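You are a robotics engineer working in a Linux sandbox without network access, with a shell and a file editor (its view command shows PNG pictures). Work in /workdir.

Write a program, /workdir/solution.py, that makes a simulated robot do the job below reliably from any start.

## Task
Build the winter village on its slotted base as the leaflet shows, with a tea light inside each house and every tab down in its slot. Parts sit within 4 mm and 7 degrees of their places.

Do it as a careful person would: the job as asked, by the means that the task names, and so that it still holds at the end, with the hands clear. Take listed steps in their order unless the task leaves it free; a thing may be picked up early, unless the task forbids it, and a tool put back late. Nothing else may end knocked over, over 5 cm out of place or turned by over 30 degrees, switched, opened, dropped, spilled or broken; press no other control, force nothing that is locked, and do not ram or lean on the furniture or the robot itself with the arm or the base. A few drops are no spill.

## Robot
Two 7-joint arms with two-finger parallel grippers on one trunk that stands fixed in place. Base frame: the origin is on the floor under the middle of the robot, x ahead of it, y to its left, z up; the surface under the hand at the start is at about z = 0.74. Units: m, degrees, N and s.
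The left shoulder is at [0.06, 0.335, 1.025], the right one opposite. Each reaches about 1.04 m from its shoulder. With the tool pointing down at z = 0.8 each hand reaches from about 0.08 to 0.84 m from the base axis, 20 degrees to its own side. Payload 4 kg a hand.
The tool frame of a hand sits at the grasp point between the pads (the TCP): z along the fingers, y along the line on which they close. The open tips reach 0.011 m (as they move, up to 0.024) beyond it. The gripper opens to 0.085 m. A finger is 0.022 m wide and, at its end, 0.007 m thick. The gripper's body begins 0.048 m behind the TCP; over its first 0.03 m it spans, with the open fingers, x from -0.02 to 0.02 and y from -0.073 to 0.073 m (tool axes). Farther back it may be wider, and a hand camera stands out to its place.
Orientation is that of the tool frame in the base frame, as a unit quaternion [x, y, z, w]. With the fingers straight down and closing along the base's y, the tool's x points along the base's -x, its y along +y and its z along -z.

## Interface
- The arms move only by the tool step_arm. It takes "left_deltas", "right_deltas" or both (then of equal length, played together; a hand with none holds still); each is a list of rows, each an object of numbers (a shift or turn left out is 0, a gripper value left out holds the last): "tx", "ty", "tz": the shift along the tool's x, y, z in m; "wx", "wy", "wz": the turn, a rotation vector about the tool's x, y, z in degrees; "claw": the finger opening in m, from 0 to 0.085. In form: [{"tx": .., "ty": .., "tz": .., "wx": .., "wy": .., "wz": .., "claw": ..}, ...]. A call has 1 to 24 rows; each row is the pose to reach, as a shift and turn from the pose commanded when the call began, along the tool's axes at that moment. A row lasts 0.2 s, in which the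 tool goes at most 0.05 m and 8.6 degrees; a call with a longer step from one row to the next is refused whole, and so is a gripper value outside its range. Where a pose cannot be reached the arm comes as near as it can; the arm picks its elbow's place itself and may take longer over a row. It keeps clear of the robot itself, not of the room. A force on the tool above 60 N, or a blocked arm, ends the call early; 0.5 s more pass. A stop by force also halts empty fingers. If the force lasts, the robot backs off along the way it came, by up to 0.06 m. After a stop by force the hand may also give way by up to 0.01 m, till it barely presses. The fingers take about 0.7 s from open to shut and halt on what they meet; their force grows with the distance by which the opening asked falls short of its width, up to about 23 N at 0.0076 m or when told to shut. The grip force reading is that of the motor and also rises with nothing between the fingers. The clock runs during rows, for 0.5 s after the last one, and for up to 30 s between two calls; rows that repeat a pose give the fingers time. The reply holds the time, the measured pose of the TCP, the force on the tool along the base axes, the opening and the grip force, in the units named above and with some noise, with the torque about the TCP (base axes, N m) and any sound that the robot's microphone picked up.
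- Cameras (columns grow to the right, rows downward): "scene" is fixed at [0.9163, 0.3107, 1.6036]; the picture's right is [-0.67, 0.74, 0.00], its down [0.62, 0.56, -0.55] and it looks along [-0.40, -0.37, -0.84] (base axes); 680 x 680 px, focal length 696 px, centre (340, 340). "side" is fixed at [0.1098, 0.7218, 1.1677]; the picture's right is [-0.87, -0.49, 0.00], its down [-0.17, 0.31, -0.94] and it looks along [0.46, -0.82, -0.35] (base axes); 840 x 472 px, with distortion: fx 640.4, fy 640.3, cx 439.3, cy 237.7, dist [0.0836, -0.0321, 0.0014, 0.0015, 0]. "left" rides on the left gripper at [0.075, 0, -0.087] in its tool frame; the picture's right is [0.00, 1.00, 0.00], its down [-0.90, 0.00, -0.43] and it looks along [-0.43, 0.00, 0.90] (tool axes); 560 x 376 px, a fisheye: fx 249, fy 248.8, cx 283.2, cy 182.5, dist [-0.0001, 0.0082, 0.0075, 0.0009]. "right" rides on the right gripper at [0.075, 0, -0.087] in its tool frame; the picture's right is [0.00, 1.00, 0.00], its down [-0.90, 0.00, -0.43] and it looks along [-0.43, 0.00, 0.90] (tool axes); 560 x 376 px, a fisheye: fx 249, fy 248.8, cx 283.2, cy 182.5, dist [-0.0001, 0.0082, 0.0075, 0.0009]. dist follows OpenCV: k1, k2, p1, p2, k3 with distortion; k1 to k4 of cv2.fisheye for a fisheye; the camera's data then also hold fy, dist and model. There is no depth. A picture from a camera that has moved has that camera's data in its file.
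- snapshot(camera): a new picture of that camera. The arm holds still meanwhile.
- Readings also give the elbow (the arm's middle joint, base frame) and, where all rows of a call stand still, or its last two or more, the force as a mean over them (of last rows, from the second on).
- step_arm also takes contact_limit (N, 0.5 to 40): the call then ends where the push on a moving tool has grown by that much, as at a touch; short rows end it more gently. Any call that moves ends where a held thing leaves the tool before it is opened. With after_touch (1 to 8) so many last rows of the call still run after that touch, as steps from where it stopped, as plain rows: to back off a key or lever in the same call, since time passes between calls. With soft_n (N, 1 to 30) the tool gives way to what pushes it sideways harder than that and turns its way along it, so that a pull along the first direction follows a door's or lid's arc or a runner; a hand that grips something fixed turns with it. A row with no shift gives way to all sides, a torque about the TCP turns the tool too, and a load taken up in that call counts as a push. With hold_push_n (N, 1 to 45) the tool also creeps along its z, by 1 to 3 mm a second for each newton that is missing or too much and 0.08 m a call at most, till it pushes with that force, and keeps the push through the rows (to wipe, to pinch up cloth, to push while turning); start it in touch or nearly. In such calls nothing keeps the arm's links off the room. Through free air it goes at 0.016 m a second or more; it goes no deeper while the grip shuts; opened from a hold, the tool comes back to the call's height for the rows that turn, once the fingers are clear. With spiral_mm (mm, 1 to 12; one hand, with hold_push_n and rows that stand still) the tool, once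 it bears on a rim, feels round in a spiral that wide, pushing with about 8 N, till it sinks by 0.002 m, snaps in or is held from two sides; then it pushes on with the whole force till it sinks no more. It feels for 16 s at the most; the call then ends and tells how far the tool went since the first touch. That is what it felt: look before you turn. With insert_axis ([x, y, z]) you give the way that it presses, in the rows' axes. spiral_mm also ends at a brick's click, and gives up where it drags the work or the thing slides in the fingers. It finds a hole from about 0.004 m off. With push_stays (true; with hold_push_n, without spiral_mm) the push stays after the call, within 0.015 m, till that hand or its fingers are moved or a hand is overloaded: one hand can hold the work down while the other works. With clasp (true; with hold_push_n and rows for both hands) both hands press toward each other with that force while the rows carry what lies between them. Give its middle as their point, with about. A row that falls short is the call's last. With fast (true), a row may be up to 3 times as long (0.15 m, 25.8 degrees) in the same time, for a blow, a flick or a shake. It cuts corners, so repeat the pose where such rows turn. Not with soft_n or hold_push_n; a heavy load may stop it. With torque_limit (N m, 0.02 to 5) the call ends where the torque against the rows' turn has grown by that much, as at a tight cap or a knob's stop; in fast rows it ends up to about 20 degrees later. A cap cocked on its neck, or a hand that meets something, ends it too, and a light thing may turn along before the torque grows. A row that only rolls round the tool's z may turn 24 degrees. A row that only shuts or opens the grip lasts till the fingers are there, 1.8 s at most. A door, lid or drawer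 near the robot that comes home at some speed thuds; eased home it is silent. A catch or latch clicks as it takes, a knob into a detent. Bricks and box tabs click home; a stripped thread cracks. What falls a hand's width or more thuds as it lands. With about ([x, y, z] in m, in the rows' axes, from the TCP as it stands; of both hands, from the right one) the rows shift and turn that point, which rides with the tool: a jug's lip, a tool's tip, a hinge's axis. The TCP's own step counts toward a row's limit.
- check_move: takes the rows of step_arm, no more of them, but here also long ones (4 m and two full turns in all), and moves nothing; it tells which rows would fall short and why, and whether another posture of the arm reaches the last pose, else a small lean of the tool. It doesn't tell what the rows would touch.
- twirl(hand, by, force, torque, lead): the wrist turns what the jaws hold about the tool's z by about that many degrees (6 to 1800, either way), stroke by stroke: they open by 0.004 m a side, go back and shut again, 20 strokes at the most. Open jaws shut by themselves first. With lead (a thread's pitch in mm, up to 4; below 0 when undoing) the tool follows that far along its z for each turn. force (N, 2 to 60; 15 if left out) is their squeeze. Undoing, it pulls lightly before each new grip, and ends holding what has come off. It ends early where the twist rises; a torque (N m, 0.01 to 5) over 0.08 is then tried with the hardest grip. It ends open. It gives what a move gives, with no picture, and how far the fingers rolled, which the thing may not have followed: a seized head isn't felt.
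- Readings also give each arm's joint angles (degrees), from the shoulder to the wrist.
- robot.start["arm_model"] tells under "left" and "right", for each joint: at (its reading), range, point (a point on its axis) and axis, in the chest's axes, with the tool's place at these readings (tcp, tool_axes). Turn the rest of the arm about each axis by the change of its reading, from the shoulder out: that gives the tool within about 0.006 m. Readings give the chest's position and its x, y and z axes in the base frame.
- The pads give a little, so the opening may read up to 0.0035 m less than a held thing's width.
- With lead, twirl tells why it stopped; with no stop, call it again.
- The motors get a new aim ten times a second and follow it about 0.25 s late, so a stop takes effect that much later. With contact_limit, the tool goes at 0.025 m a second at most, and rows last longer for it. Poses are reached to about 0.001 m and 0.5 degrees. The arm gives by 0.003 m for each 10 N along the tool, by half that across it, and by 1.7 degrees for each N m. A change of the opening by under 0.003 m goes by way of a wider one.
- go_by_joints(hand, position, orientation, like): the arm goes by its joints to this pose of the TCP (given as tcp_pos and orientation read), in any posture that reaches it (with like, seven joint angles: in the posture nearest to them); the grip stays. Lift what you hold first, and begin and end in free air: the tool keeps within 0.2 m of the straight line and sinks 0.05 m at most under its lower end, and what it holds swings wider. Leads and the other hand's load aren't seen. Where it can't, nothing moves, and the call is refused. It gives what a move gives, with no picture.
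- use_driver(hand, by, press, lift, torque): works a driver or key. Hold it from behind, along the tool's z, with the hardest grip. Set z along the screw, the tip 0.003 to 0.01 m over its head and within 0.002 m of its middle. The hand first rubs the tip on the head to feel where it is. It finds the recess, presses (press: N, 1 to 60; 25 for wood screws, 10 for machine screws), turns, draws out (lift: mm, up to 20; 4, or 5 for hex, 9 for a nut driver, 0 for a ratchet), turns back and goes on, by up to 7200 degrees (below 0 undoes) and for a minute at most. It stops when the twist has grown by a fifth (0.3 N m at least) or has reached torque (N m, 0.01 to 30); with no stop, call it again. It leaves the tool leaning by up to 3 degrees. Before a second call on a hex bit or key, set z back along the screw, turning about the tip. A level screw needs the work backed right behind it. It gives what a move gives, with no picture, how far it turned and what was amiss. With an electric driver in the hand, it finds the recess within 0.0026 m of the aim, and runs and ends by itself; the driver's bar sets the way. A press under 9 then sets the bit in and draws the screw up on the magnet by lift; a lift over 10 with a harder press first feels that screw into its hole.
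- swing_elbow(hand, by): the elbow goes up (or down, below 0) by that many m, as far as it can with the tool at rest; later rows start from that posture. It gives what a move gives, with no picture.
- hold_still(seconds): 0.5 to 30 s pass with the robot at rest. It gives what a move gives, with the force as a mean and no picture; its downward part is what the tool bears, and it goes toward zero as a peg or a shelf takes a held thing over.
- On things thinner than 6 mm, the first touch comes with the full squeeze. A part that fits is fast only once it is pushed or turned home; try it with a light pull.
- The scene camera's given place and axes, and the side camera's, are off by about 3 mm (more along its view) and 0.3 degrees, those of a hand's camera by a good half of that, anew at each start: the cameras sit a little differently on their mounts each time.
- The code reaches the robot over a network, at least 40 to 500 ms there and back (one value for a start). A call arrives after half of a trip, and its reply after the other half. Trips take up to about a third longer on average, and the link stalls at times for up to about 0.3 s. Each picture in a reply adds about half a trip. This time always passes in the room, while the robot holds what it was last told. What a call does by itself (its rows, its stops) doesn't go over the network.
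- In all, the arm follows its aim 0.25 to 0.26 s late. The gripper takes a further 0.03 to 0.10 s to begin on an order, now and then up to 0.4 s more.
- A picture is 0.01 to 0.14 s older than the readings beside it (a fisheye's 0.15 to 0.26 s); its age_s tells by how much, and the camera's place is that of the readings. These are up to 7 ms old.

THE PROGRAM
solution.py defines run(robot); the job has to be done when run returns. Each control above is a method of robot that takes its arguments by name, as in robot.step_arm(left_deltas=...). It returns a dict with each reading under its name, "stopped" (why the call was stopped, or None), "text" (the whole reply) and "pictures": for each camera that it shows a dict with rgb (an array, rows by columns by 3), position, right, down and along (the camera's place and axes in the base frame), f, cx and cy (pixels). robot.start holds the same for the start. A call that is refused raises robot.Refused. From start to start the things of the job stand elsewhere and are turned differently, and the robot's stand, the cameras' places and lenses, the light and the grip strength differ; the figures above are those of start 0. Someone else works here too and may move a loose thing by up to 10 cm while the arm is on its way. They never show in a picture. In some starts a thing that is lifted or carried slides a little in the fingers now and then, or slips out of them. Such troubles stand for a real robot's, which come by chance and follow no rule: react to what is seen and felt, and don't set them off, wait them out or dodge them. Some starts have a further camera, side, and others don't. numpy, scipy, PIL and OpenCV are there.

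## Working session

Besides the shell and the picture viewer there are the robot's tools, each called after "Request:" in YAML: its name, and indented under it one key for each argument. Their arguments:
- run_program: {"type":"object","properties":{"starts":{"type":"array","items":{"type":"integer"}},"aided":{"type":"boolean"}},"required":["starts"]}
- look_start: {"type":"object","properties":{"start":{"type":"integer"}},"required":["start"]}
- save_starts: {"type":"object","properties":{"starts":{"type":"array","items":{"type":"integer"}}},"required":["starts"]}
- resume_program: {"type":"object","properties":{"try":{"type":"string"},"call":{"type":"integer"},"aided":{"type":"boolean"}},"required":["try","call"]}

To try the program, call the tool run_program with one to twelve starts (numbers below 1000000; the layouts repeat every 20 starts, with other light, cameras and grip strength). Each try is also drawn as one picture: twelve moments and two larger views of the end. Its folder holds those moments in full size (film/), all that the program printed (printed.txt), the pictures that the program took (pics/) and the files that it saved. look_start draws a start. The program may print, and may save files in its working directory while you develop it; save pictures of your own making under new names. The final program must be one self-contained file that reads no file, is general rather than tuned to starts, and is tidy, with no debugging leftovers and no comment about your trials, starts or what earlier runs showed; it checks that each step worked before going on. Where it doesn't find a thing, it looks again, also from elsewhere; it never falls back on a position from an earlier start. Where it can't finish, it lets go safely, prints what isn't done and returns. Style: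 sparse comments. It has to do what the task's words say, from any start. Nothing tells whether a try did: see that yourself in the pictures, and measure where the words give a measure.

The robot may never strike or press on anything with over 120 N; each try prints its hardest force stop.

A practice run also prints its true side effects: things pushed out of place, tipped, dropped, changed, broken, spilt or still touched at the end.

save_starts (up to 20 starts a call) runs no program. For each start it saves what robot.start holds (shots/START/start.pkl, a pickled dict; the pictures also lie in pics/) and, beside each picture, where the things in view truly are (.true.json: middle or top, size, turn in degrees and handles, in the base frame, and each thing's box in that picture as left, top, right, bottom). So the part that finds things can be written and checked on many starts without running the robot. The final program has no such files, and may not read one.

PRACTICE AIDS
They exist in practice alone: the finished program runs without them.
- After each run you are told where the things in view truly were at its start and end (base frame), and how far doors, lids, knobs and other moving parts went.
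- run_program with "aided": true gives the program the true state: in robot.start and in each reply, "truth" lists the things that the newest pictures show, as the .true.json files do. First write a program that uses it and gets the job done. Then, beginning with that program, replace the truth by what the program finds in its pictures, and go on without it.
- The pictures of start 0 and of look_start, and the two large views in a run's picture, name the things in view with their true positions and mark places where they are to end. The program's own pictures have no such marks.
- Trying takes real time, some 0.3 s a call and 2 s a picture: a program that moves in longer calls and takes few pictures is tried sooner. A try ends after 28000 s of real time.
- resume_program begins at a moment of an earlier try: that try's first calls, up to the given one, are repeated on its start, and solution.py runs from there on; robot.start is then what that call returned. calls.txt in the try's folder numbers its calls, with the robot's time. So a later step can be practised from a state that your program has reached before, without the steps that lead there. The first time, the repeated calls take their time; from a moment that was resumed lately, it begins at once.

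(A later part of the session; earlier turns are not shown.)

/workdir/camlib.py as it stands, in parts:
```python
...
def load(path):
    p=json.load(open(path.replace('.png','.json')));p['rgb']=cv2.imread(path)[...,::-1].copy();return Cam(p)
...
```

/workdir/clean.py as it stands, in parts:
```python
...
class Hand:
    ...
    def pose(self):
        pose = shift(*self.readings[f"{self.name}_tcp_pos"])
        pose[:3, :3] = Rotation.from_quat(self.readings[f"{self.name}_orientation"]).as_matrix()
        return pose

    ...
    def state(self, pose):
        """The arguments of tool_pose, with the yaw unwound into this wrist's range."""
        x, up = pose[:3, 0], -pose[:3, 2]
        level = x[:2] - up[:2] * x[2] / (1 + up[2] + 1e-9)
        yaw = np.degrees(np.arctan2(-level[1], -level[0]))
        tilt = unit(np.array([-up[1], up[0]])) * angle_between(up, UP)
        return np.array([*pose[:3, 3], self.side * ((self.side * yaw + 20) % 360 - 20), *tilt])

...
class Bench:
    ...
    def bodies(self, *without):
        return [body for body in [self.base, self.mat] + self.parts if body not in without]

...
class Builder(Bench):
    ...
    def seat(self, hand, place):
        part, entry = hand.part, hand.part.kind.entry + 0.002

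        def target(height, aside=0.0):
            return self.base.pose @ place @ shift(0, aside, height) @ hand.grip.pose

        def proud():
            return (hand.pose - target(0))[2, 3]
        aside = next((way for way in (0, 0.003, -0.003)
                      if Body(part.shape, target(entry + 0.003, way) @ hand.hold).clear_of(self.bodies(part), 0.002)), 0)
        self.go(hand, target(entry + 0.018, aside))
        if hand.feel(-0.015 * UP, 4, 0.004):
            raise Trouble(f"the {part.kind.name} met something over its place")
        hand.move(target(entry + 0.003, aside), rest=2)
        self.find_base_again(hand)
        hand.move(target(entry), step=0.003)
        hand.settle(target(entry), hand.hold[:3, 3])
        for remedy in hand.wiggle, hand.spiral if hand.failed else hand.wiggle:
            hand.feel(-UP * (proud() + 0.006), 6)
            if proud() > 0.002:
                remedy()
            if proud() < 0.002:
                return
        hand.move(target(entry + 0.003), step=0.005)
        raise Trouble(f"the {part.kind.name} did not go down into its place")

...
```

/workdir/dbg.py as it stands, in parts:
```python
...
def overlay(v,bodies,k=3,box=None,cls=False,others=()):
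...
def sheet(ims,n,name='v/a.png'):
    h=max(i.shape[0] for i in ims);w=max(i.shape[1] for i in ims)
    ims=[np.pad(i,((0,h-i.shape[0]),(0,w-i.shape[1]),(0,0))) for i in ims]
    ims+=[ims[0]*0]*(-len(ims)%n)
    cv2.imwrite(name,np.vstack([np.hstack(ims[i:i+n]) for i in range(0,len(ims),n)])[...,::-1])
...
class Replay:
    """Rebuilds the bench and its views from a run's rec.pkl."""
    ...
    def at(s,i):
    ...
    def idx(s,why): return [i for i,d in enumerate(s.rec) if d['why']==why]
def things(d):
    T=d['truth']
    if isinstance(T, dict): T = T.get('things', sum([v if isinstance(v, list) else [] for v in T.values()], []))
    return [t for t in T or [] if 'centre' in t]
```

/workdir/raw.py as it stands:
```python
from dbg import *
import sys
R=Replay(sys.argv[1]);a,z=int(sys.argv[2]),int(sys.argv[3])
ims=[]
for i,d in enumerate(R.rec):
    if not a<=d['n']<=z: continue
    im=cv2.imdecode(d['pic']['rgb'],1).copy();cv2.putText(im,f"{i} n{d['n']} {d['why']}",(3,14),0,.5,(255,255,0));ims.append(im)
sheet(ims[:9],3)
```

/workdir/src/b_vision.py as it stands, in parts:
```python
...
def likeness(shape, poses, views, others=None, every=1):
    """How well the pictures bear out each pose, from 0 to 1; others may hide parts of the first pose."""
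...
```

View /workdir/v/a.png

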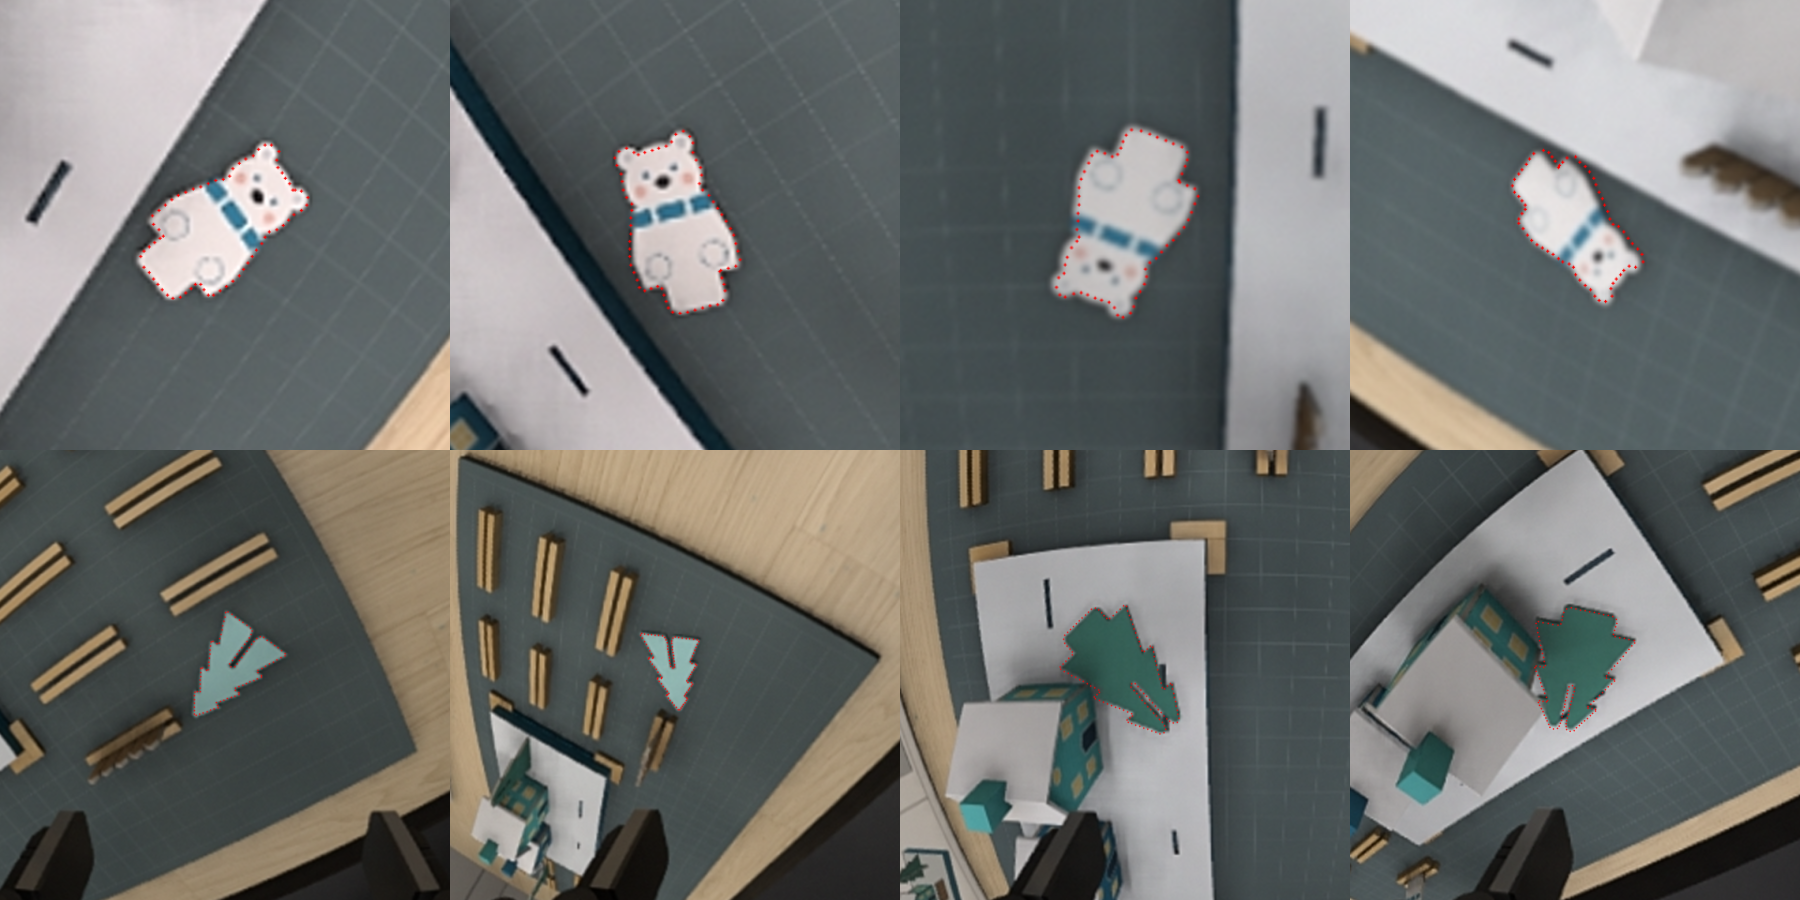

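```bash
cd /workdir; for s in 41 43 44 46 47 50 51 54 55; do echo -n "$s: "; grep -E 'did not go down' runs/015_start$s/log.txt | sed -E 's/TROUBLE in seat call//; s/did not go down into its place//; s/: the//' | tr '\n' ';' | tr -s ' '; echo; done; grep -n -m1 -B12 -A22 'gable wall did not go' runs/015_start46/log.txt | cut -d- -f2- | grep -v check_move | cut -c1-140
```

```text
41: [2630] 1134 short fir foot ;
43: [918] 374 blue side wall ;[2901] 1200 short fir foot ;[2966] 1226 short fir foot ;[3027] 1250 short fir foot ;[3094] 1277 short fir foot ;[3379] 1374 short fir foot ;[3443] 1399 short fir foot ;[3505] 1422 short fir foot ;[3567] 1446 short fir foot ;[3630] 1470 short fir foot ;
44: [450] 206 blue side wall ;[801] 354 blue side wall ;
46: [482] 229 blue side wall ;[539] 254 blue side wall ;[1478] 678 blue gable wall ;[1532] 699 blue gable wall ;[1590] 723 blue gable wall ;[1771] 795 blue gable wall ;[1829] 819 blue gable wall ;[1891] 846 blue gable wall ;[2217] 995 blue gable wall ;
47: [559] 262 blue side wall ;
50: [743] 301 blue side wall ;
51: [469] 235 blue side wall ;[3592] 1871 fence ;
54: [793] 435 blue side wall ;[843] 460 blue side wall ;[1010] 553 blue side wall ;
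55: [655] 304 blue side wall ;[2288] 1021 blue roof ;
[1372]   inspect [-0.  -0.   0.  -0.  -0.1  0. ] 0.82
[1392]   feel [-0.1  0.3 12.6] -> [ 0.5 -0.1 -0.5]
[1408]   placed blue gable wall 0.81 [ 0.3 -0.1 -0.5 -0.  -0.1  0.3] truth-est [ 0.35 -0.28 -0.24] tilt 0/0
[1408] STEP blue gable wall call 641
[1420]   update blue gable wall 0.45 [-1.2  2.4 -0.1 -2.9  0.1  0.5] truth-est [-3.54  0.64 -0.47] tilt 6/0
[1430]   closed right call 652 cost 0.0 w 3.0/3.2  [-90.  -0.   1.] [-0.7  0.   0.1 -0.  -0.2  0. ]
[1430]   way out [25.  0. 12.]
[1447]   inspect [ 0.5 -0.  -0.3 -0.  -0.2  0. ] 0.81
[1469]   feel [ 0.4  0.1 12.3] -> [ 0.4  0.6 10.8]
[1472]   wiggle [ 0.6  0.2 10.7] [-1.4, -1.4, 7.7]
[1474]   feel [ 0.6  0.2 10.7] -> [ 0.9  0.1 10.8]
[1476]   wiggle [ 0.3  0.3 10.6] [-0.9, -0.3, 9.9]
134:[1478] TROUBLE in seat call 678 : the blue gable wall did not go down into its place
[1492]   inspect [-0.  -0.  -0.1  0.  -0.   0. ] 0.80
[1509]   feel [ 0.  -0.2 12.5] -> [-0.2 -0.5 10.6]
[1511]   wiggle [ 0.6 -1.2 10.4] [-0.8, -2.0, 9.1]
[1513]   feel [ 0.6 -1.2 10.4] -> [ 0.8 -1.2 10.4]
[1531]   spiral 17.6s [ 2.3 -2.7 10.5] [-2.1, 2.5, 7.1]
[1532] TROUBLE in seat call 699 : the blue gable wall did not go down into its place
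[1546]   inspect [ 0.1 -0.   0.3 -0.  -0.   0. ] 0.83
[1567]   feel [ 0.3  0.2 13.3] -> [ 0.5  0.1 10.7]
[1569]   wiggle [ 0.8 -0.1 10.6] [-1.5, -2.6, 9.4]
[1571]   feel [ 0.8 -0.1 10.6] -> [ 1.  -0.2 10.7]
[1588]   spiral 17.4s [-1.8 -2.3 10.7] [1.6, 1.9, 7.3]
[1590] TROUBLE in seat call 723 : the blue gable wall did not go down into its place
[1603]   inspect [ 0.1  0.  -0.3 -0.  -0.1 -0. ] 0.82
[1603]   hand over
[1636]   closed left call 742 cost 0.8 w 56.0/56.2  [250. -57. -28.] [ 0.2  0.  -0.1  0.   0.3 -0. ]
[1660]   inspect [-0.1 -0.6  0.4 -0.4  0.   0. ] 0.62
[1660]   hand over
[1692]   closed right call 762 cost 1.5 w 3.0/2.9  [ 17.  54. -14.] [-0.4  0.   0.9 -0.   0.1 -0. ]
[1716]   swing right [24.9, 40.1, -48.7, 70.4, 29.5, 81.8, -70.5]
```

```bash
cd /workdir; grep -m1 -B9 -A75 'fir foot did not go' runs/015_start43/log.txt | grep -v -E 'check_move|loose|feel' | cut -c1-150 | head -64
```

```text
[2802]   closed right call 1155 cost 2.9 w 45.0/44.8 flush [-81.   0.  -1.] [ 0.4  0.   0.2 -0.  -0.   0. ]
[2816]   inspect [ 0.1 -0.1 -0.1  0.5  0.  -0.3] 0.80
[2816]   hand over
[2850]   closed left call 1174 cost 0.5 w 3.0/3.4  [197. -48.  31.] [ 0.3  0.  -0.2  0.   0.1  0. ]
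[2867]   inspect [ 0.5 -0.   0.3 -0.  -0.2  0. ] 0.65
[2895]   wiggle [-0.2 -0.4 10.7] [-1.1, 0.2, 6.1]
[2899]   wiggle [-0.3 -0.6 10.7] [-0.8, 1.0, 5.6]
[2901] TROUBLE in seat call 1200 : the short fir foot did not go down into its place
[2916]   inspect [ 12.6  -0.    6.3  -0.  -20.9  -0. ] 0.64
[2945]   wiggle [-0.5  0.3 13.1] [-0.8, 2.2, 7.9]
[2964]   spiral 17.5s [-2.5 -1.5 12.7] [-1.3, 0.3, 5.5]
[2966] TROUBLE in seat call 1226 : the short fir foot did not go down into its place
[2982]   inspect [ 0.9 -0.   0.2 -0.  -0.5 -0. ] 0.70
[3006]   wiggle [-0.7 -0.8 13. ] [-0.5, 1.5, 6.9]
[3025]   spiral 17.3s [-5.1 -1.5 13. ] [1.2, -0.4, 9.7]
[3027] TROUBLE in seat call 1250 : the short fir foot did not go down into its place
[3043]   inspect [-0.2  0.  -0.1 -0.  -0.2 -0. ] 0.68
[3072]   wiggle [-1.5 -0.8 13. ] [-0.4, 0.9, 7.1]
[3092]   spiral 17.6s [-2.8 -3.3 13.2] [-1.0, 1.2, 7.0]
[3094] TROUBLE in seat call 1277 : the short fir foot did not go down into its place
[3109]   inspect [ 0.5 -0.  -0.1 -0.  -0.3 -0. ] 0.70
[3109]   PUT DOWN
[3202]   close 1318 [('0.90', [285, 183, 750], 'truth-est [-0.91 -0.79 -1.43] tilt 90/90')] 4s
[3202]   pickup True 19.8s
[3243]   update short fir foot 0.88 [ 0.5  0.7 -0.7  0.1 -0.4 -0.1] truth-est [-0.29 -0.34 -2.04] tilt 90/90
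[3243]   close 1326 [('0.88', [284, 182, 750], 'truth-est [-0.29 -0.34 -1.39] tilt 90/90')] 3s
[3243]   pickup True 13.8s
[3272]   closed right call 1331 cost 2.9 w 45.0/44.7 flush [-90.   0.  -1.] [0.1 0.  0.7 0.  0.  0. ]
[3285]   inspect [-0.1  0.6 -0.3  0.6  0.  -0.3] 0.78
[3285]   hand over
[3317]   closed left call 1350 cost 0.5 w 3.0/3.1  [196. -48.  30.] [-0.3  0.   0.2  0.   0.3  0. ]
[3334]   inspect [-0.3 -0.   0.4 -0.   0.2  0. ] 0.62
[3358]   wiggle [-0.2 -0.3 12.7] [-1.7, 0.3, 7.4]
[3377]   spiral 17.5s [ 0.2 -4.8 12.5] [2.0, 0.8, 7.2]
[3379] TROUBLE in seat call 1374 : the short fir foot did not go down into its place
[3394]   inspect [-0.1 -0.   0.4 -0.   0.2  0. ] 0.63
[3422]   wiggle [-0.   0.7 13.1] [-0.7, 0.5, 9.8]
[3441]   spiral 17.5s [-0.6  4.7 12.8] [0.4, 2.8, 8.9]
[3443] TROUBLE in seat call 1399 : the short fir foot did not go down into its place
[3458]   inspect [ 0.3 -0.   0.3 -0.   0.1  0. ] 0.65
[3484]   wiggle [ 0.  -0.2 13.3] [-2.0, -0.2, 8.6]
[3503]   spiral 17.5s [-0.3  2.4 13. ] [-0.9, 2.4, 7.2]
[3505] TROUBLE in seat call 1422 : the short fir foot did not go down into its place
[3519]   inspect [-0.  -0.   0.2 -0.   0.1  0. ] 0.61
[3546]   wiggle [-0.  -0.8 13.4] [-2.1, -0.6, 9.2]
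[3565]   spiral 17.6s [ 1.8 -3.8 13.2] [0.8, 3.8, 7.8]
[3567] TROUBLE in seat call 1446 : the short fir foot did not go down into its place
[3582]   inspect [-0.1  0.  -0.3  0.   0.1 -0. ] 0.61
[3609]   wiggle [ 0.2  0.  13.1] [-1.5, 0.4, 8.7]
[3628]   spiral 17.5s [-0.2  3.3 13. ] [-0.5, 2.4, 9.6]
[3630] TROUBLE in seat call 1470 : the short fir foot did not go down into its place
[3634] TROUBLE in install call 1472 : the short fir foot could not be brought to its place
[3634]   PUT DOWN
```

```bash
cd /workdir; cat > e1.py <<'E'
from dbg import *
ims=[]
for run,ns in (('015_start46',(678,723)),('015_start43',(1200,1374,1470)),('015_start41',(1134,)),('015_start51',(1871,)),('015_start55',(1021,))):
    R=Replay(run)
    for n in ns:
        i=[i for i in R.idx('find_base_again') if R.rec[i]['n']<=n][-1]
        v=R.at(i);b=R.b;b.base.pose=R.rec[min(i+1,len(R.rec)-1)]['base'];print(run,n,(b.base.pose-b.mat.pose)[:3,3]*1e3,likeness(b.base.shape,b.base.pose[None],[v],b.bodies(b.base)))
        ims.append(cv2.resize(overlay(v,[b.base,R.h.part],2,others=b.parts)[:700,160:-160],(480,420),interpolation=cv2.INTER_AREA))
sheet(ims,4)
E
python3 e1.py
```

```text
015_start46 678 [ 1.89 -2.94 -0.03] [0.48]
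015_start46 723 [ 2.07 -2.39 -0.02] [0.47]
015_start43 1200 [ 9.23  4.87 -0.18] [0.83]
015_start43 1374 [ 9.31  5.18 -0.26] [0.85]
015_start43 1470 [ 8.98  5.19 -0.29] [0.71]
015_start41 1134 [ 9.04  3.84 -0.  ] [0.85]
015_start51 1871 [4.78 1.15 0.1 ] [0.69]
015_start55 1021 [12.51  1.2   0.11] [0.89]
```

View /workdir/v/a.png

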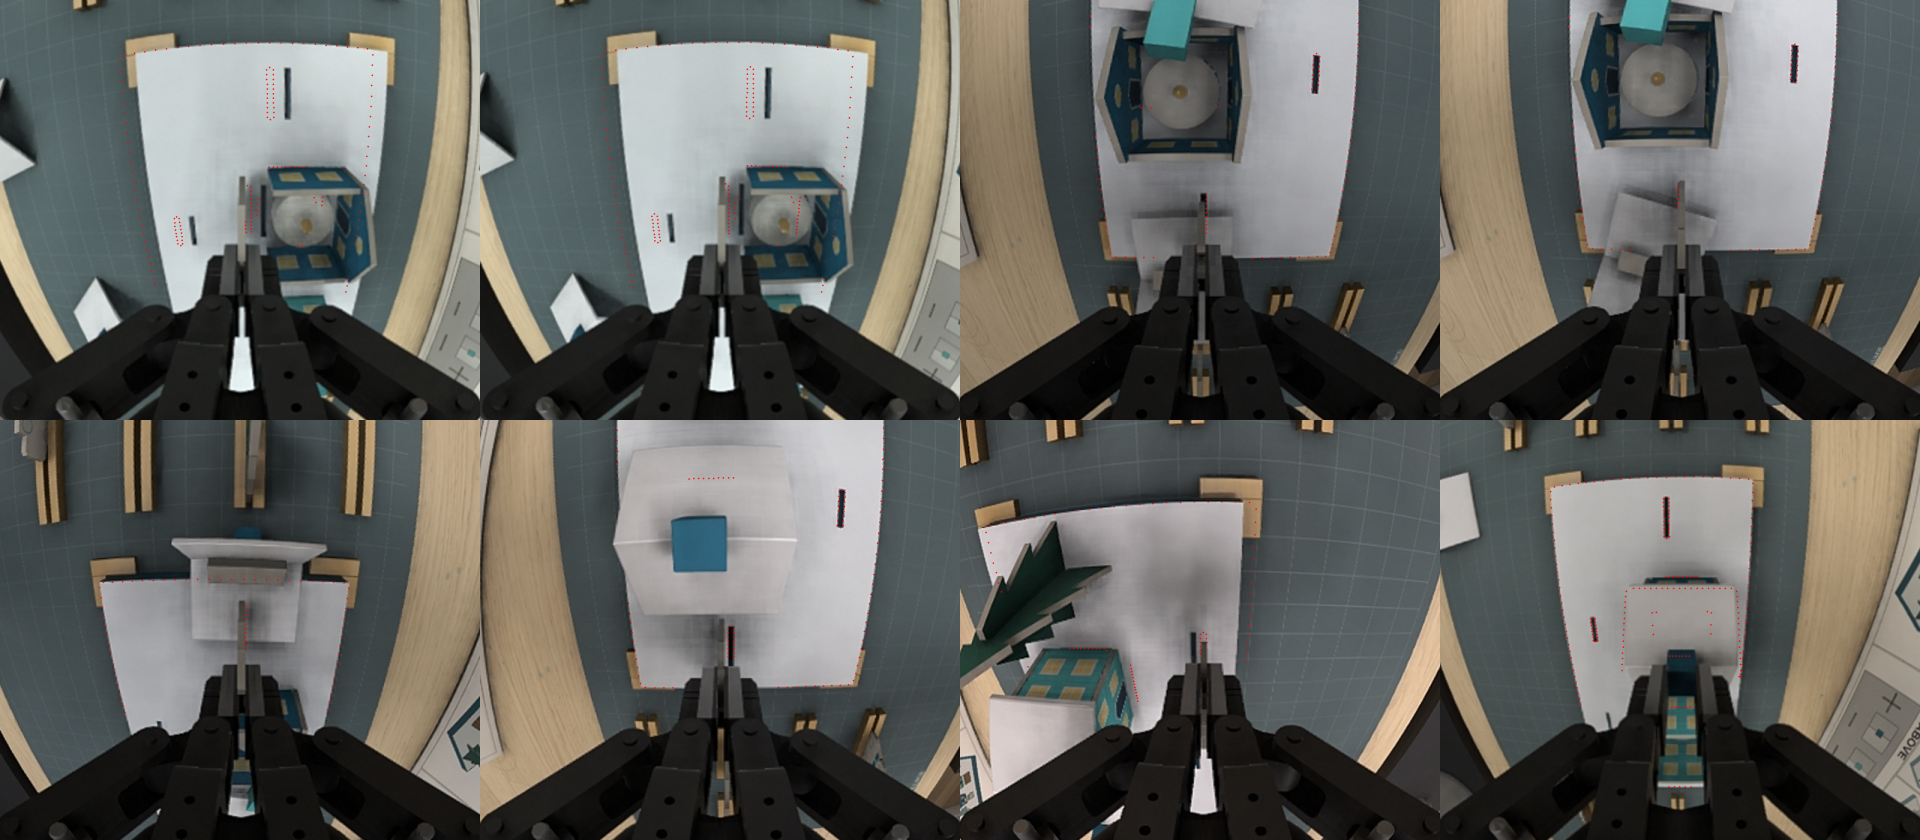

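```bash
cd /workdir; ./lg 015_start43 '^\[(2[2-7])[0-9][0-9]\]' 90 150 | grep -v -E 'check_move|loose' | head -44; python3 raw.py 015_start43 1075 1122
```

```text
[2215]   close 927 [('0.90', [267, 51, 772], 'truth-est [-0.54 -0.74 -1.05] tilt 0/0')] 12s
[2236]   update blue roof 0.89 [-0.2 -0.2 -0.5  0.2 -0.1 -0.3] truth-est [-0.49 -0.39 -0.52] tilt 0/0
[2236]   close 933 [('0.89', [266, 50, 772], 'truth-est [-0.49 -0.4  -0.54] tilt 0/0')] 4s
[2250]   closed left call 937 cost 0.0 w 14.0/14.2  [128.   0.  -0.] [-0.1  0.  -0.4  0.  -0.1 -0. ]
[2262]   inspect [0.  0.3 1.  0.2 0.  0. ] 0.66
[2287]   feel [-0.6 -0.3 15.8] -> [-0.3 -0.1 -0.8]
[2301]   placed blue roof 0.81 [ 0.1 -0.2 -1.3 -0.5 -0.5  0.5] truth-est [ 0.61 -0.82 -0.48] tilt 0/1
[2301] STEP teal roof call 965
[2311]   update teal roof 0.31 [-0.6  2.2 -0.4  0.7  2.6  3.3] truth-est [ 8.36  1.33 -1.12] tilt 0/4
[2311]   close 971 [('0.83', [284, 195, 775], 'truth-est [-0.47 -0.46 -0.88] tilt 0/1')] 8s
[2330]   closed left call 976 cost 0.0 w 14.0/14.0  [60. -0. -1.] [-0.2 -0.  -0.1 -0.  -0.   0. ]
[2332]   stopped 979 practice drop
[2332]   note 979 {'heard': 'thud'}
[2336] TROUBLE in inspect call 979 : the teal roof slipped out of the fingers
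[2388]   close 1002 [('0.84', [288, 191, 775], 'truth-est [-0.44 -0.25 -0.54] tilt 0/1')] 5s
[2403]   update teal roof 0.85 [-0.4 -0.3  0.5  0.5 -0.6  0.9] truth-est [-1.25 -0.4  -1.01] tilt 0/0
[2403]   close 1008 [('0.85', [289, 191, 775], 'truth-est [-1.25 -0.4  -1.02] tilt 0/0')] 3s
[2417]   closed left call 1012 cost 0.0 w 14.0/13.8  [66. -0.  0.] [-0.1  0.  -0.5 -0.   0.   0. ]
[2431]   inspect [ 0.   0.1  0.2 -0.3 -0.   0. ] 0.72
[2457]   feel [ 0.1  0.3 15.5] -> [ 0.3  0.9 -0.7]
[2471]   placed teal roof 0.82 [ 0.1  0.7 -1.   0.5  0.4 -0.5] truth-est [-0.17 -0.45 -1.39] tilt 0/1
[2471] STEP short fir foot call 1041
[2484]   update short fir foot 0.27 [ 0.9 -0.2  0.   0.8  0.   0. ] truth-est [14.5  -0.17 -1.48] tilt 6/0
[2484]   close 1047 [('0.60', [463, 412, 782], 'truth-est [ 2.22 -0.92 -3.7 ] tilt 6/8')] 4s
[2500]   closed left call 1052 cost 0.0 w 3.0/5.4  [96.  0.  8.] [ 1.1 -0.  -0.9  0.   0.2  0. ]
[2503]   stopped 1055 practice drop
[2503]   note 1055 {'heard': 'thud'}
[2508] TROUBLE in inspect call 1055 : the short fir foot slipped out of the fingers
[2540]   swing left [-0.6, 3.6, -27.9, 125.3, 23.6, 64.1, 79.9]
[2559]   close 1082 [('0.80', [400, 269, 758], 'truth-est [-0.64 -0.11 -0.05] tilt 85/85')] 4s
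[2559]   pickup True 13.1s
[2585]   update short fir foot 0.78 [ 0.7 -0.3  0.3 -0.8  0.3  2. ] truth-est [-0.91  0.74  0.07] tilt 85/85
[2585]   close 1088 [('0.78', [400, 268, 757], 'truth-est [-0.92  0.73  0.66] tilt 85/84')] 3s
[2585]   pickup True 12.8s
[2623]   closed left call 1098 cost 3.1 w 60.9/60.6 flush [308. -37. -20.] [ 0.   0.   0.9 -0.   0.  -0. ]
[2640]   PUT DOWN
[2658]   feel  -> 
[2663] TROUBLE in inspect call 1115 : the short fir foot is not seen in the fingers
[2711]   close 1138 [('0.85', [292, 144, 750], 'truth-est [ 0.45 -0.4  -1.3 ] tilt 90/90')] 16s
[2711]   pickup True 27.2s
[2758]   update short fir foot 0.87 [ 0.5  0.2  0.  -0.6 -0.5 -1.1] truth-est [ 0.71 -0.54 -1.78] tilt 90/89
[2758]   close 1146 [('0.88', [291, 145, 751], 'truth-est [ 0.7  -0.54 -1.75] tilt 90/89')] 9s
[2758]   pickup True 17.5s
```

View /workdir/v/a.png

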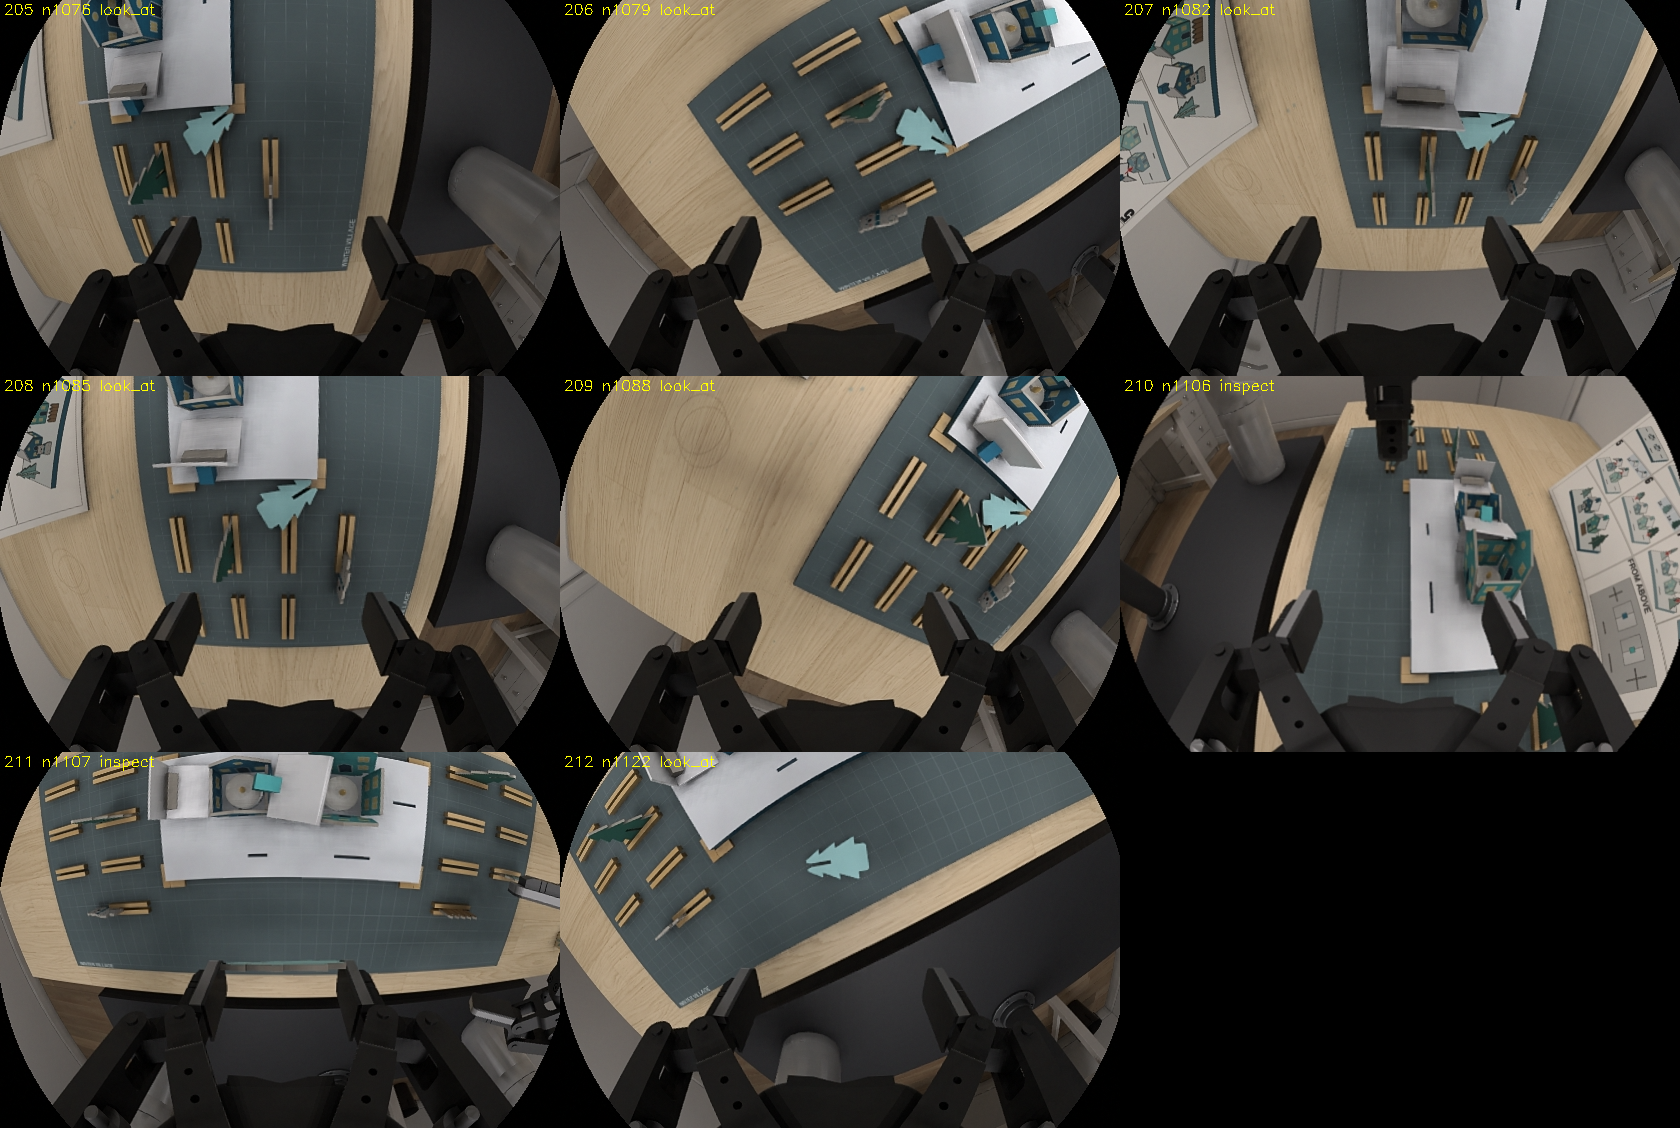

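```bash
cd /workdir; python3 raw.py 015_start43 1056 1077; ./lg 015_start43 '^\[25[0-4][0-9]\]' 20 330; python3 - <<'E'
import pickle,numpy as np
for c in pickle.load(open('runs/015_start43/calls.pkl','rb')):
    if 1055<c[0]<1080: print(c[0],c[1],np.round(c[3],3),c[5],c[7][-4:-1])
E
grep -h -B5 'finds no way' runs/015_start{41,44,51}/log.txt | cut -c1-260 | head -40
```

```text
[2500]   closed left call 1052 cost 0.0 w 3.0/5.4  [96.  0.  8.] [ 1.1 -0.  -0.9  0.   0.2  0. ]
[2503]   stopped 1055 practice drop
[2503]   note 1055 {'heard': 'thud'}
[2508] TROUBLE in inspect call 1055 : the short fir foot slipped out of the fingers
[2527]   check_move 1067 {'left hand would fall short': 'row 4 (row 4: joint 4 at its end (1 is at the shoulder); short by 0.017 m and 129.0 degrees; another posture of the arm reaches the last pose)'}
[2527]   check_move 1068 {'left hand would fall short': 'row 4 (row 4: joint 4 at its end (1 is at the shoulder); short by 0.027 m and 143.0 degrees; another posture of the arm reaches the last pose)'}
[2527]   check_move 1069 {'left hand would fall short': 'row 5 (row 5: joint 4 at its end (1 is at the shoulder); short by 0.014 m and 98.0 degrees; another posture of the arm reaches the last pose)'}
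[2540]   swing left [-0.6, 3.6, -27.9, 125.3, 23.6, 64.1, 79.9]
[2542]   loose 1073 [('0.82', [400, 270, 759], 'truth-est [-0.57 -0.69 -1.5 ] tilt 85/85')] 2s
1056 left [0.418 0.279 0.953] [-38.3, 33.2, -69.2, 103.7, 30.4, 71.0, 5.7] ['recover', 'let_go', 'release']
1057 left [0.42  0.28  0.994] [-40.2, 31.0, -72.3, 98.6, 27.8, 77.4, 8.1] ['recover', 'let_go', 'move']
1058 right [ 0.42  -0.31   0.966] [-45.6, 22.2, -33.1, 107.6, -19.5, 62.5, 114.0] ['recover', 'let_go', 'release']
1059 right [ 0.42  -0.323  0.994] [-47.4, 20.2, -32.9, 104.0, -19.4, 68.5, 113.9] ['recover', 'let_go', 'move']
1061 left [0.405 0.299 0.909] [-44.7, 35.2, -72.7, 115.0, 39.1, 59.8, 13.4] ['go', 'travel', 'move']
1064 left [0.405 0.321 0.913] [-54.3, 28.4, -50.4, 114.4, -0.9, 49.5, -52.5] ['go', 'travel', 'move']
1065 left [0.405 0.321 0.913] [-54.3, 28.4, -50.5, 114.3, -0.9, 49.6, -52.4] ['go', 'travel', 'move']
1070 left [0.404 0.322 1.054] [-62.9, 16.0, -57.1, 98.7, -9.1, 75.3, -50.9] ['go', 'travel', 'move']
1072 left [0.298 0.329 0.913] [1.6, 10.4, -27.6, 130.7, 29.5, 55.2, 70.5] ['go', 'travel', 'move']
1075 left [0.326 0.292 0.909] [-12.5, 7.9, -22.4, 128.2, 4.0, 44.6, 77.5] ['go', 'travel', 'move']
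1078 left [0.429 0.351 0.909] [-9.2, 18.8, -7.2, 112.3, 2.9, 49.3, 30.5] ['go', 'travel', 'move']
[4813]   check_move 2042 {'right hand would fall short': 'row 2, 3 (row 2: joint 6, 7 at its end (1 is at the shoulder); short by 0.005 m and 5.0 degrees; another posture of the arm reaches the last pose)'}
[4813]   check_move 2043 {'right hand would fall short': 'row 3, 4 (row 3: joint 7 at its end (1 is at the shoulder); short by 0.006 m and 5.0 degrees; another posture of the arm reaches the last pose)'}
[4813]   check_move 2044 {'right hand would fall short': 'row 3, 4 (row 3: joint 6, 7 at its end (1 is at the shoulder); short by 0.005 m and 5.0 degrees; another posture of the arm reaches the last pose)'}
[4816] REFUSED 2046 go_by_joints it found no way there; nothing moved
[4816] REFUSED 2047 go_by_joints it found no way there; nothing moved
[4816] TROUBLE in swing call 2047 : the right arm finds no way to where it is needed
--
[4833]   check_move 2058 {'right hand would fall short': 'row 2, 3 (row 2: joint 7 at its end (1 is at the shoulder); short by 0.005 m and 6.0 degrees; another posture of the arm reaches the last pose)'}
[4833]   check_move 2059 {'right hand would fall short': 'row 3, 4 (row 3: joint 7 at its end (1 is at the shoulder); short by 0.006 m and 5.0 degrees; another posture of the arm reaches the last pose)'}
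[4833]   check_move 2060 {'right hand would fall short': 'row 2, 3 (row 2: joint 7 at its end (1 is at the shoulder); short by 0.005 m and 6.0 degrees; another posture of the arm reaches the last pose)'}
[4836] REFUSED 2062 go_by_joints it found no way there; nothing moved
[4836] REFUSED 2063 go_by_joints it found no way there; nothing moved
[4836] TROUBLE in swing call 2063 : the right arm finds no way to where it is needed
--
[4852]   check_move 2074 {'right hand would fall short': 'row 2, 3 (row 2: joint 7 at its end (1 is at the shoulder); short by 0.005 m and 5.0 degrees; another posture of the arm reaches the last pose)'}
[4852]   check_move 2075 {'right hand would fall short': 'row 3, 4 (row 3: joint 6, 7 at its end (1 is at the shoulder); short by 0.006 m and 5.0 degrees; another posture of the arm reaches the last pose)'}
[4852]   check_move 2076 {'right hand would fall short': 'row 3, 4 (row 3: joint 7 at its end (1 is at the shoulder); short by 0.005 m and 5.0 degrees; another posture of the arm reaches the last pose)'}
[4856] REFUSED 2078 go_by_joints it found no way there; nothing moved
[4856] REFUSED 2079 go_by_joints it found no way there; nothing moved
[4856] TROUBLE in swing call 2079 : the right arm finds no way to where it is needed
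--
[730]   check_move 323 {'right hand would fall short': 'row 4 (row 4: joint 6, 7 at its end (1 is at the shoulder); short by 0.008 m and 90.0 degrees; another posture of the arm reaches the last pose)'}
[730]   check_move 324 {'right hand would fall short': 'row 3, 4 (row 3: joint 6, 7 at its end (1 is at the shoulder); short by 0.002 m and 73.0 degrees; another posture of the arm reaches the last pose)'}
[730]   check_move 325 {'right hand would fall short': 'row 4 (row 4: joint 6, 7 at its end (1 is at the shoulder); short by 0.013 m and 85.0 degrees; another posture of the arm reaches the last pose)'}
[733] REFUSED 327 go_by_joints it found no way there; nothing moved
[733] REFUSED 328 go_by_joints it found no way there; nothing moved
[733] TROUBLE in swing call 328 : the right arm finds no way to where it is needed
--
[2340]   check_move 1205 {'right hand would fall short': 'row 4 (row 4: joint 6, 7 at its end (1 is at the shoulder); short by 0.008 m and 86.0 degrees; another posture of the arm reaches the last pose)'}
[2340]   check_move 1206 {'right hand would fall short': 'row 4 (row 4: joint 6, 7 at its end (1 is at the shoulder); short by 0.029 m and 101.0 degrees; another posture of the arm reaches the last pose)'}
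[2340]   check_move 1207 {'right hand would fall short': 'row 4 (row 4: joint 6, 7 at its end (1 is at the shoulder); short by 0.014 m and 82.0 degrees; another posture of the arm reaches the last pose)'}
[2342] REFUSED 1209 go_by_joints it found no way there; nothing moved
[2342] REFUSED 1210 go_by_joints it found no way there; nothing moved
[2342] TROUBLE in swing call 1210 : the right arm finds no way to where it is needed
```

View /workdir/v/a.png

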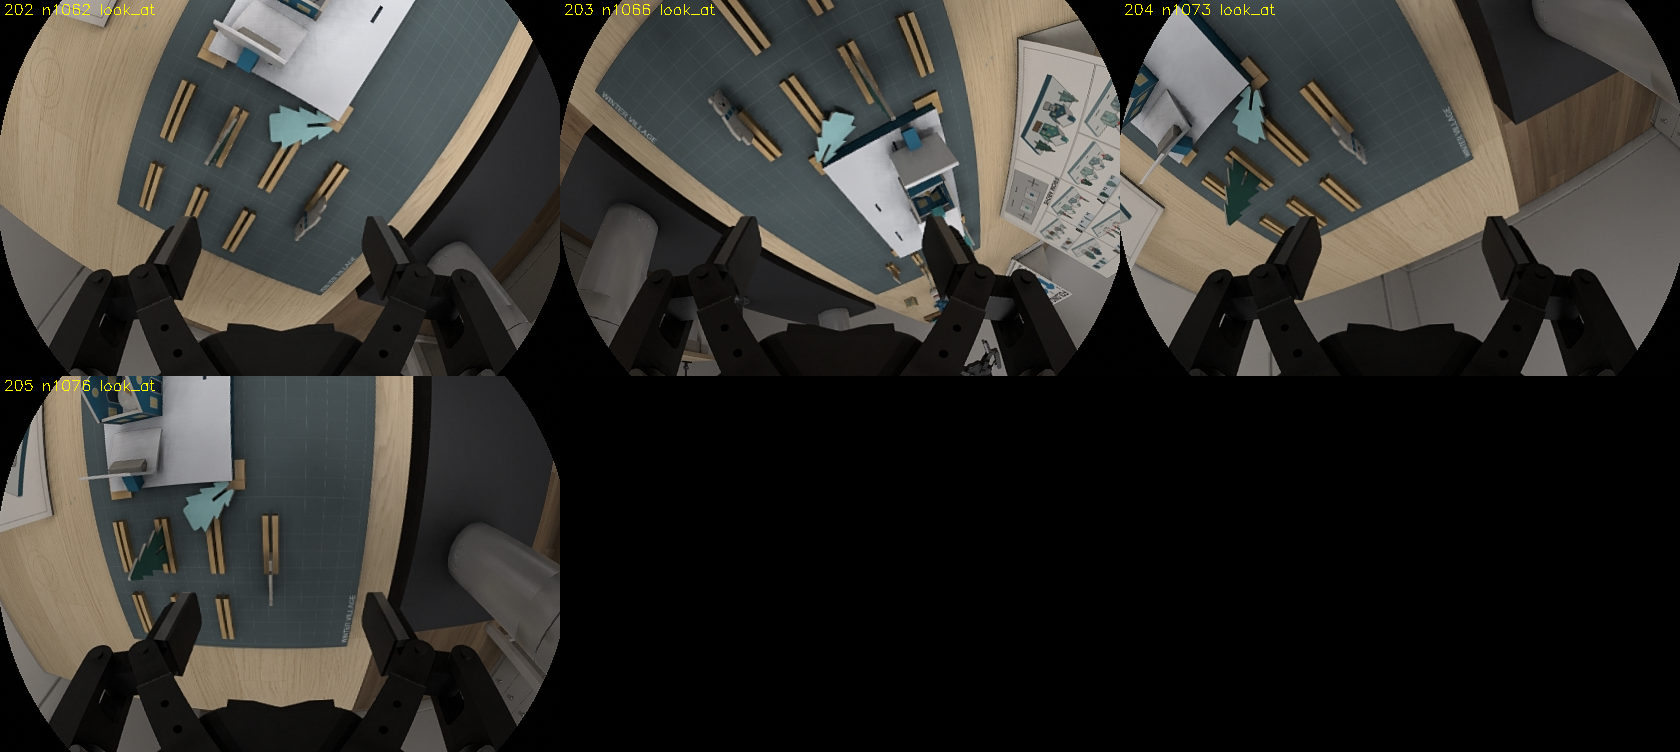

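```bash
cd /workdir; python3 raw.py 015_start43 1030 1055; python3 - <<'E'
from dbg import *
for c in pickle.load(open('runs/015_start43/calls.pkl','rb')):
    if 1030<c[0]<1057: print(c[0],c[1],c[2],np.round(np.array(c[3])*1e3),c[5],c[7][-4:-1])
R=Replay('015_start43')
for i,d in enumerate(R.rec):
    if 1030<d['n']<1067: R.at(i);print(d['n'],R.h.state(d['pose']),[(t['name'],np.round(np.array(t['centre'])*1e3).tolist()) for t in things(d) if 'roof' in t['name']])
E
./lg 015_start43 '^\[24[5-9][0-9]\]' 20 330 | grep -E 'check|note|stop'
```

```text
1031 left 2452.3 [465.  47. 897.] [8.3, 41.3, -45.5, 88.9, 32.1, 63.1, -61.2] ['deliver', 'seat', 'settle']
1032 left 2453.6 [466.  47. 896.] [8.4, 41.5, -45.4, 88.7, 32.1, 63.2, -61.1] ['deliver', 'seat', 'settle']
1033 left 2456.8 [467.  46. 879.] [9.0, 42.6, -44.3, 89.8, 32.9, 61.0, -61.7] ['seat', 'feel', '<genexpr>']
1034 left 2458.4 [467.  46. 879.] [8.9, 42.6, -44.3, 89.9, 32.9, 60.9, -61.7] ['deliver', 'let_go', 'release']
1035 left 2460.8 [466.  46. 908.] [8.5, 40.4, -45.3, 87.8, 30.8, 64.5, -60.1] ['deliver', 'let_go', 'move']
1037 left 2464.3 [453.  48. 911.] [7.9, 52.7, -46.7, 68.3, 19.8, 87.4, -49.7] ['go', 'travel', 'move']
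1040 left 2470.8 [416.  85. 912.] [-7.3, 46.0, -72.1, 99.5, 46.3, 70.3, 13.1] ['go', 'travel', 'move']
1043 left 2477.6 [484. 335. 911.] [-25.0, 48.3, -47.5, 78.7, 26.7, 88.8, -24.0] ['go', 'travel', 'move']
1046 left 2484.0 [283. 432. 908.] [-88.8, 41.9, -98.9, 130.8, 46.3, 66.0, 53.8] ['go', 'travel', 'move']
1049 left 2494.4 [471. 412. 843.] [-47.5, 56.0, -68.2, 98.2, 51.2, 74.4, 47.5] ['go', 'travel', 'move']
1050 left 2495.8 [472. 412. 845.] [-47.4, 55.8, -68.4, 98.0, 51.0, 74.6, 47.6] ['fetch', 'close_on', 'settle']
1051 left 2498.5 [467. 411. 812.] [-47.0, 58.7, -66.3, 100.6, 54.4, 71.1, 45.1] ['close_on', 'feel', '<genexpr>']
1052 left 2500.5 [469. 411. 812.] [-47.3, 58.5, -66.7, 101.1, 55.1, 70.5, 45.9] ['fetch', 'close_on', 'grasp']
1053 left 2502.7 [467. 411. 826.] [-47.4, 57.2, -67.5, 100.3, 53.2, 72.3, 47.0] ['install', 'fetch', 'move']
1055 left 2508.1 [418. 279. 953.] [-38.3, 33.2, -69.2, 103.7, 30.4, 71.0, 5.7] ['go', 'travel', 'move']
1056 left 2509.6 [418. 279. 953.] [-38.3, 33.2, -69.2, 103.7, 30.4, 71.0, 5.7] ['recover', 'let_go', 'release']
1038 [  0.45   0.05   0.91 179.88  -0.09  22.01] [('blue chimney roof', [468.0, 142.0, 822.0]), ('teal chimney roof', [467.0, 46.0, 841.0])]
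1041 [ 0.42  0.08  0.91 89.84 -0.32  0.16] [('blue chimney roof', [468.0, 142.0, 822.0]), ('teal chimney roof', [467.0, 46.0, 841.0])]
1044 [  0.48   0.33   0.91 180.    -0.12  22.15] [('blue chimney roof', [468.0, 142.0, 822.0]), ('teal chimney roof', [467.0, 46.0, 841.0])]
1047 [ 0.28  0.43  0.91 90.08 -0.    0.16] [('blue chimney roof', [468.0, 142.0, 822.0]), ('teal chimney roof', [467.0, 46.0, 841.0])]
1062 [  0.4    0.3    0.91 119.9   -0.3    0.17] [('blue chimney roof', [471.0, 224.0, 784.0]), ('teal chimney roof', [464.0, 109.0, 807.0])]
1066 [  0.41   0.32   0.91 239.92 -22.37   0.02] [('blue chimney roof', [471.0, 224.0, 784.0]), ('teal chimney roof', [464.0, 109.0, 807.0])]
```

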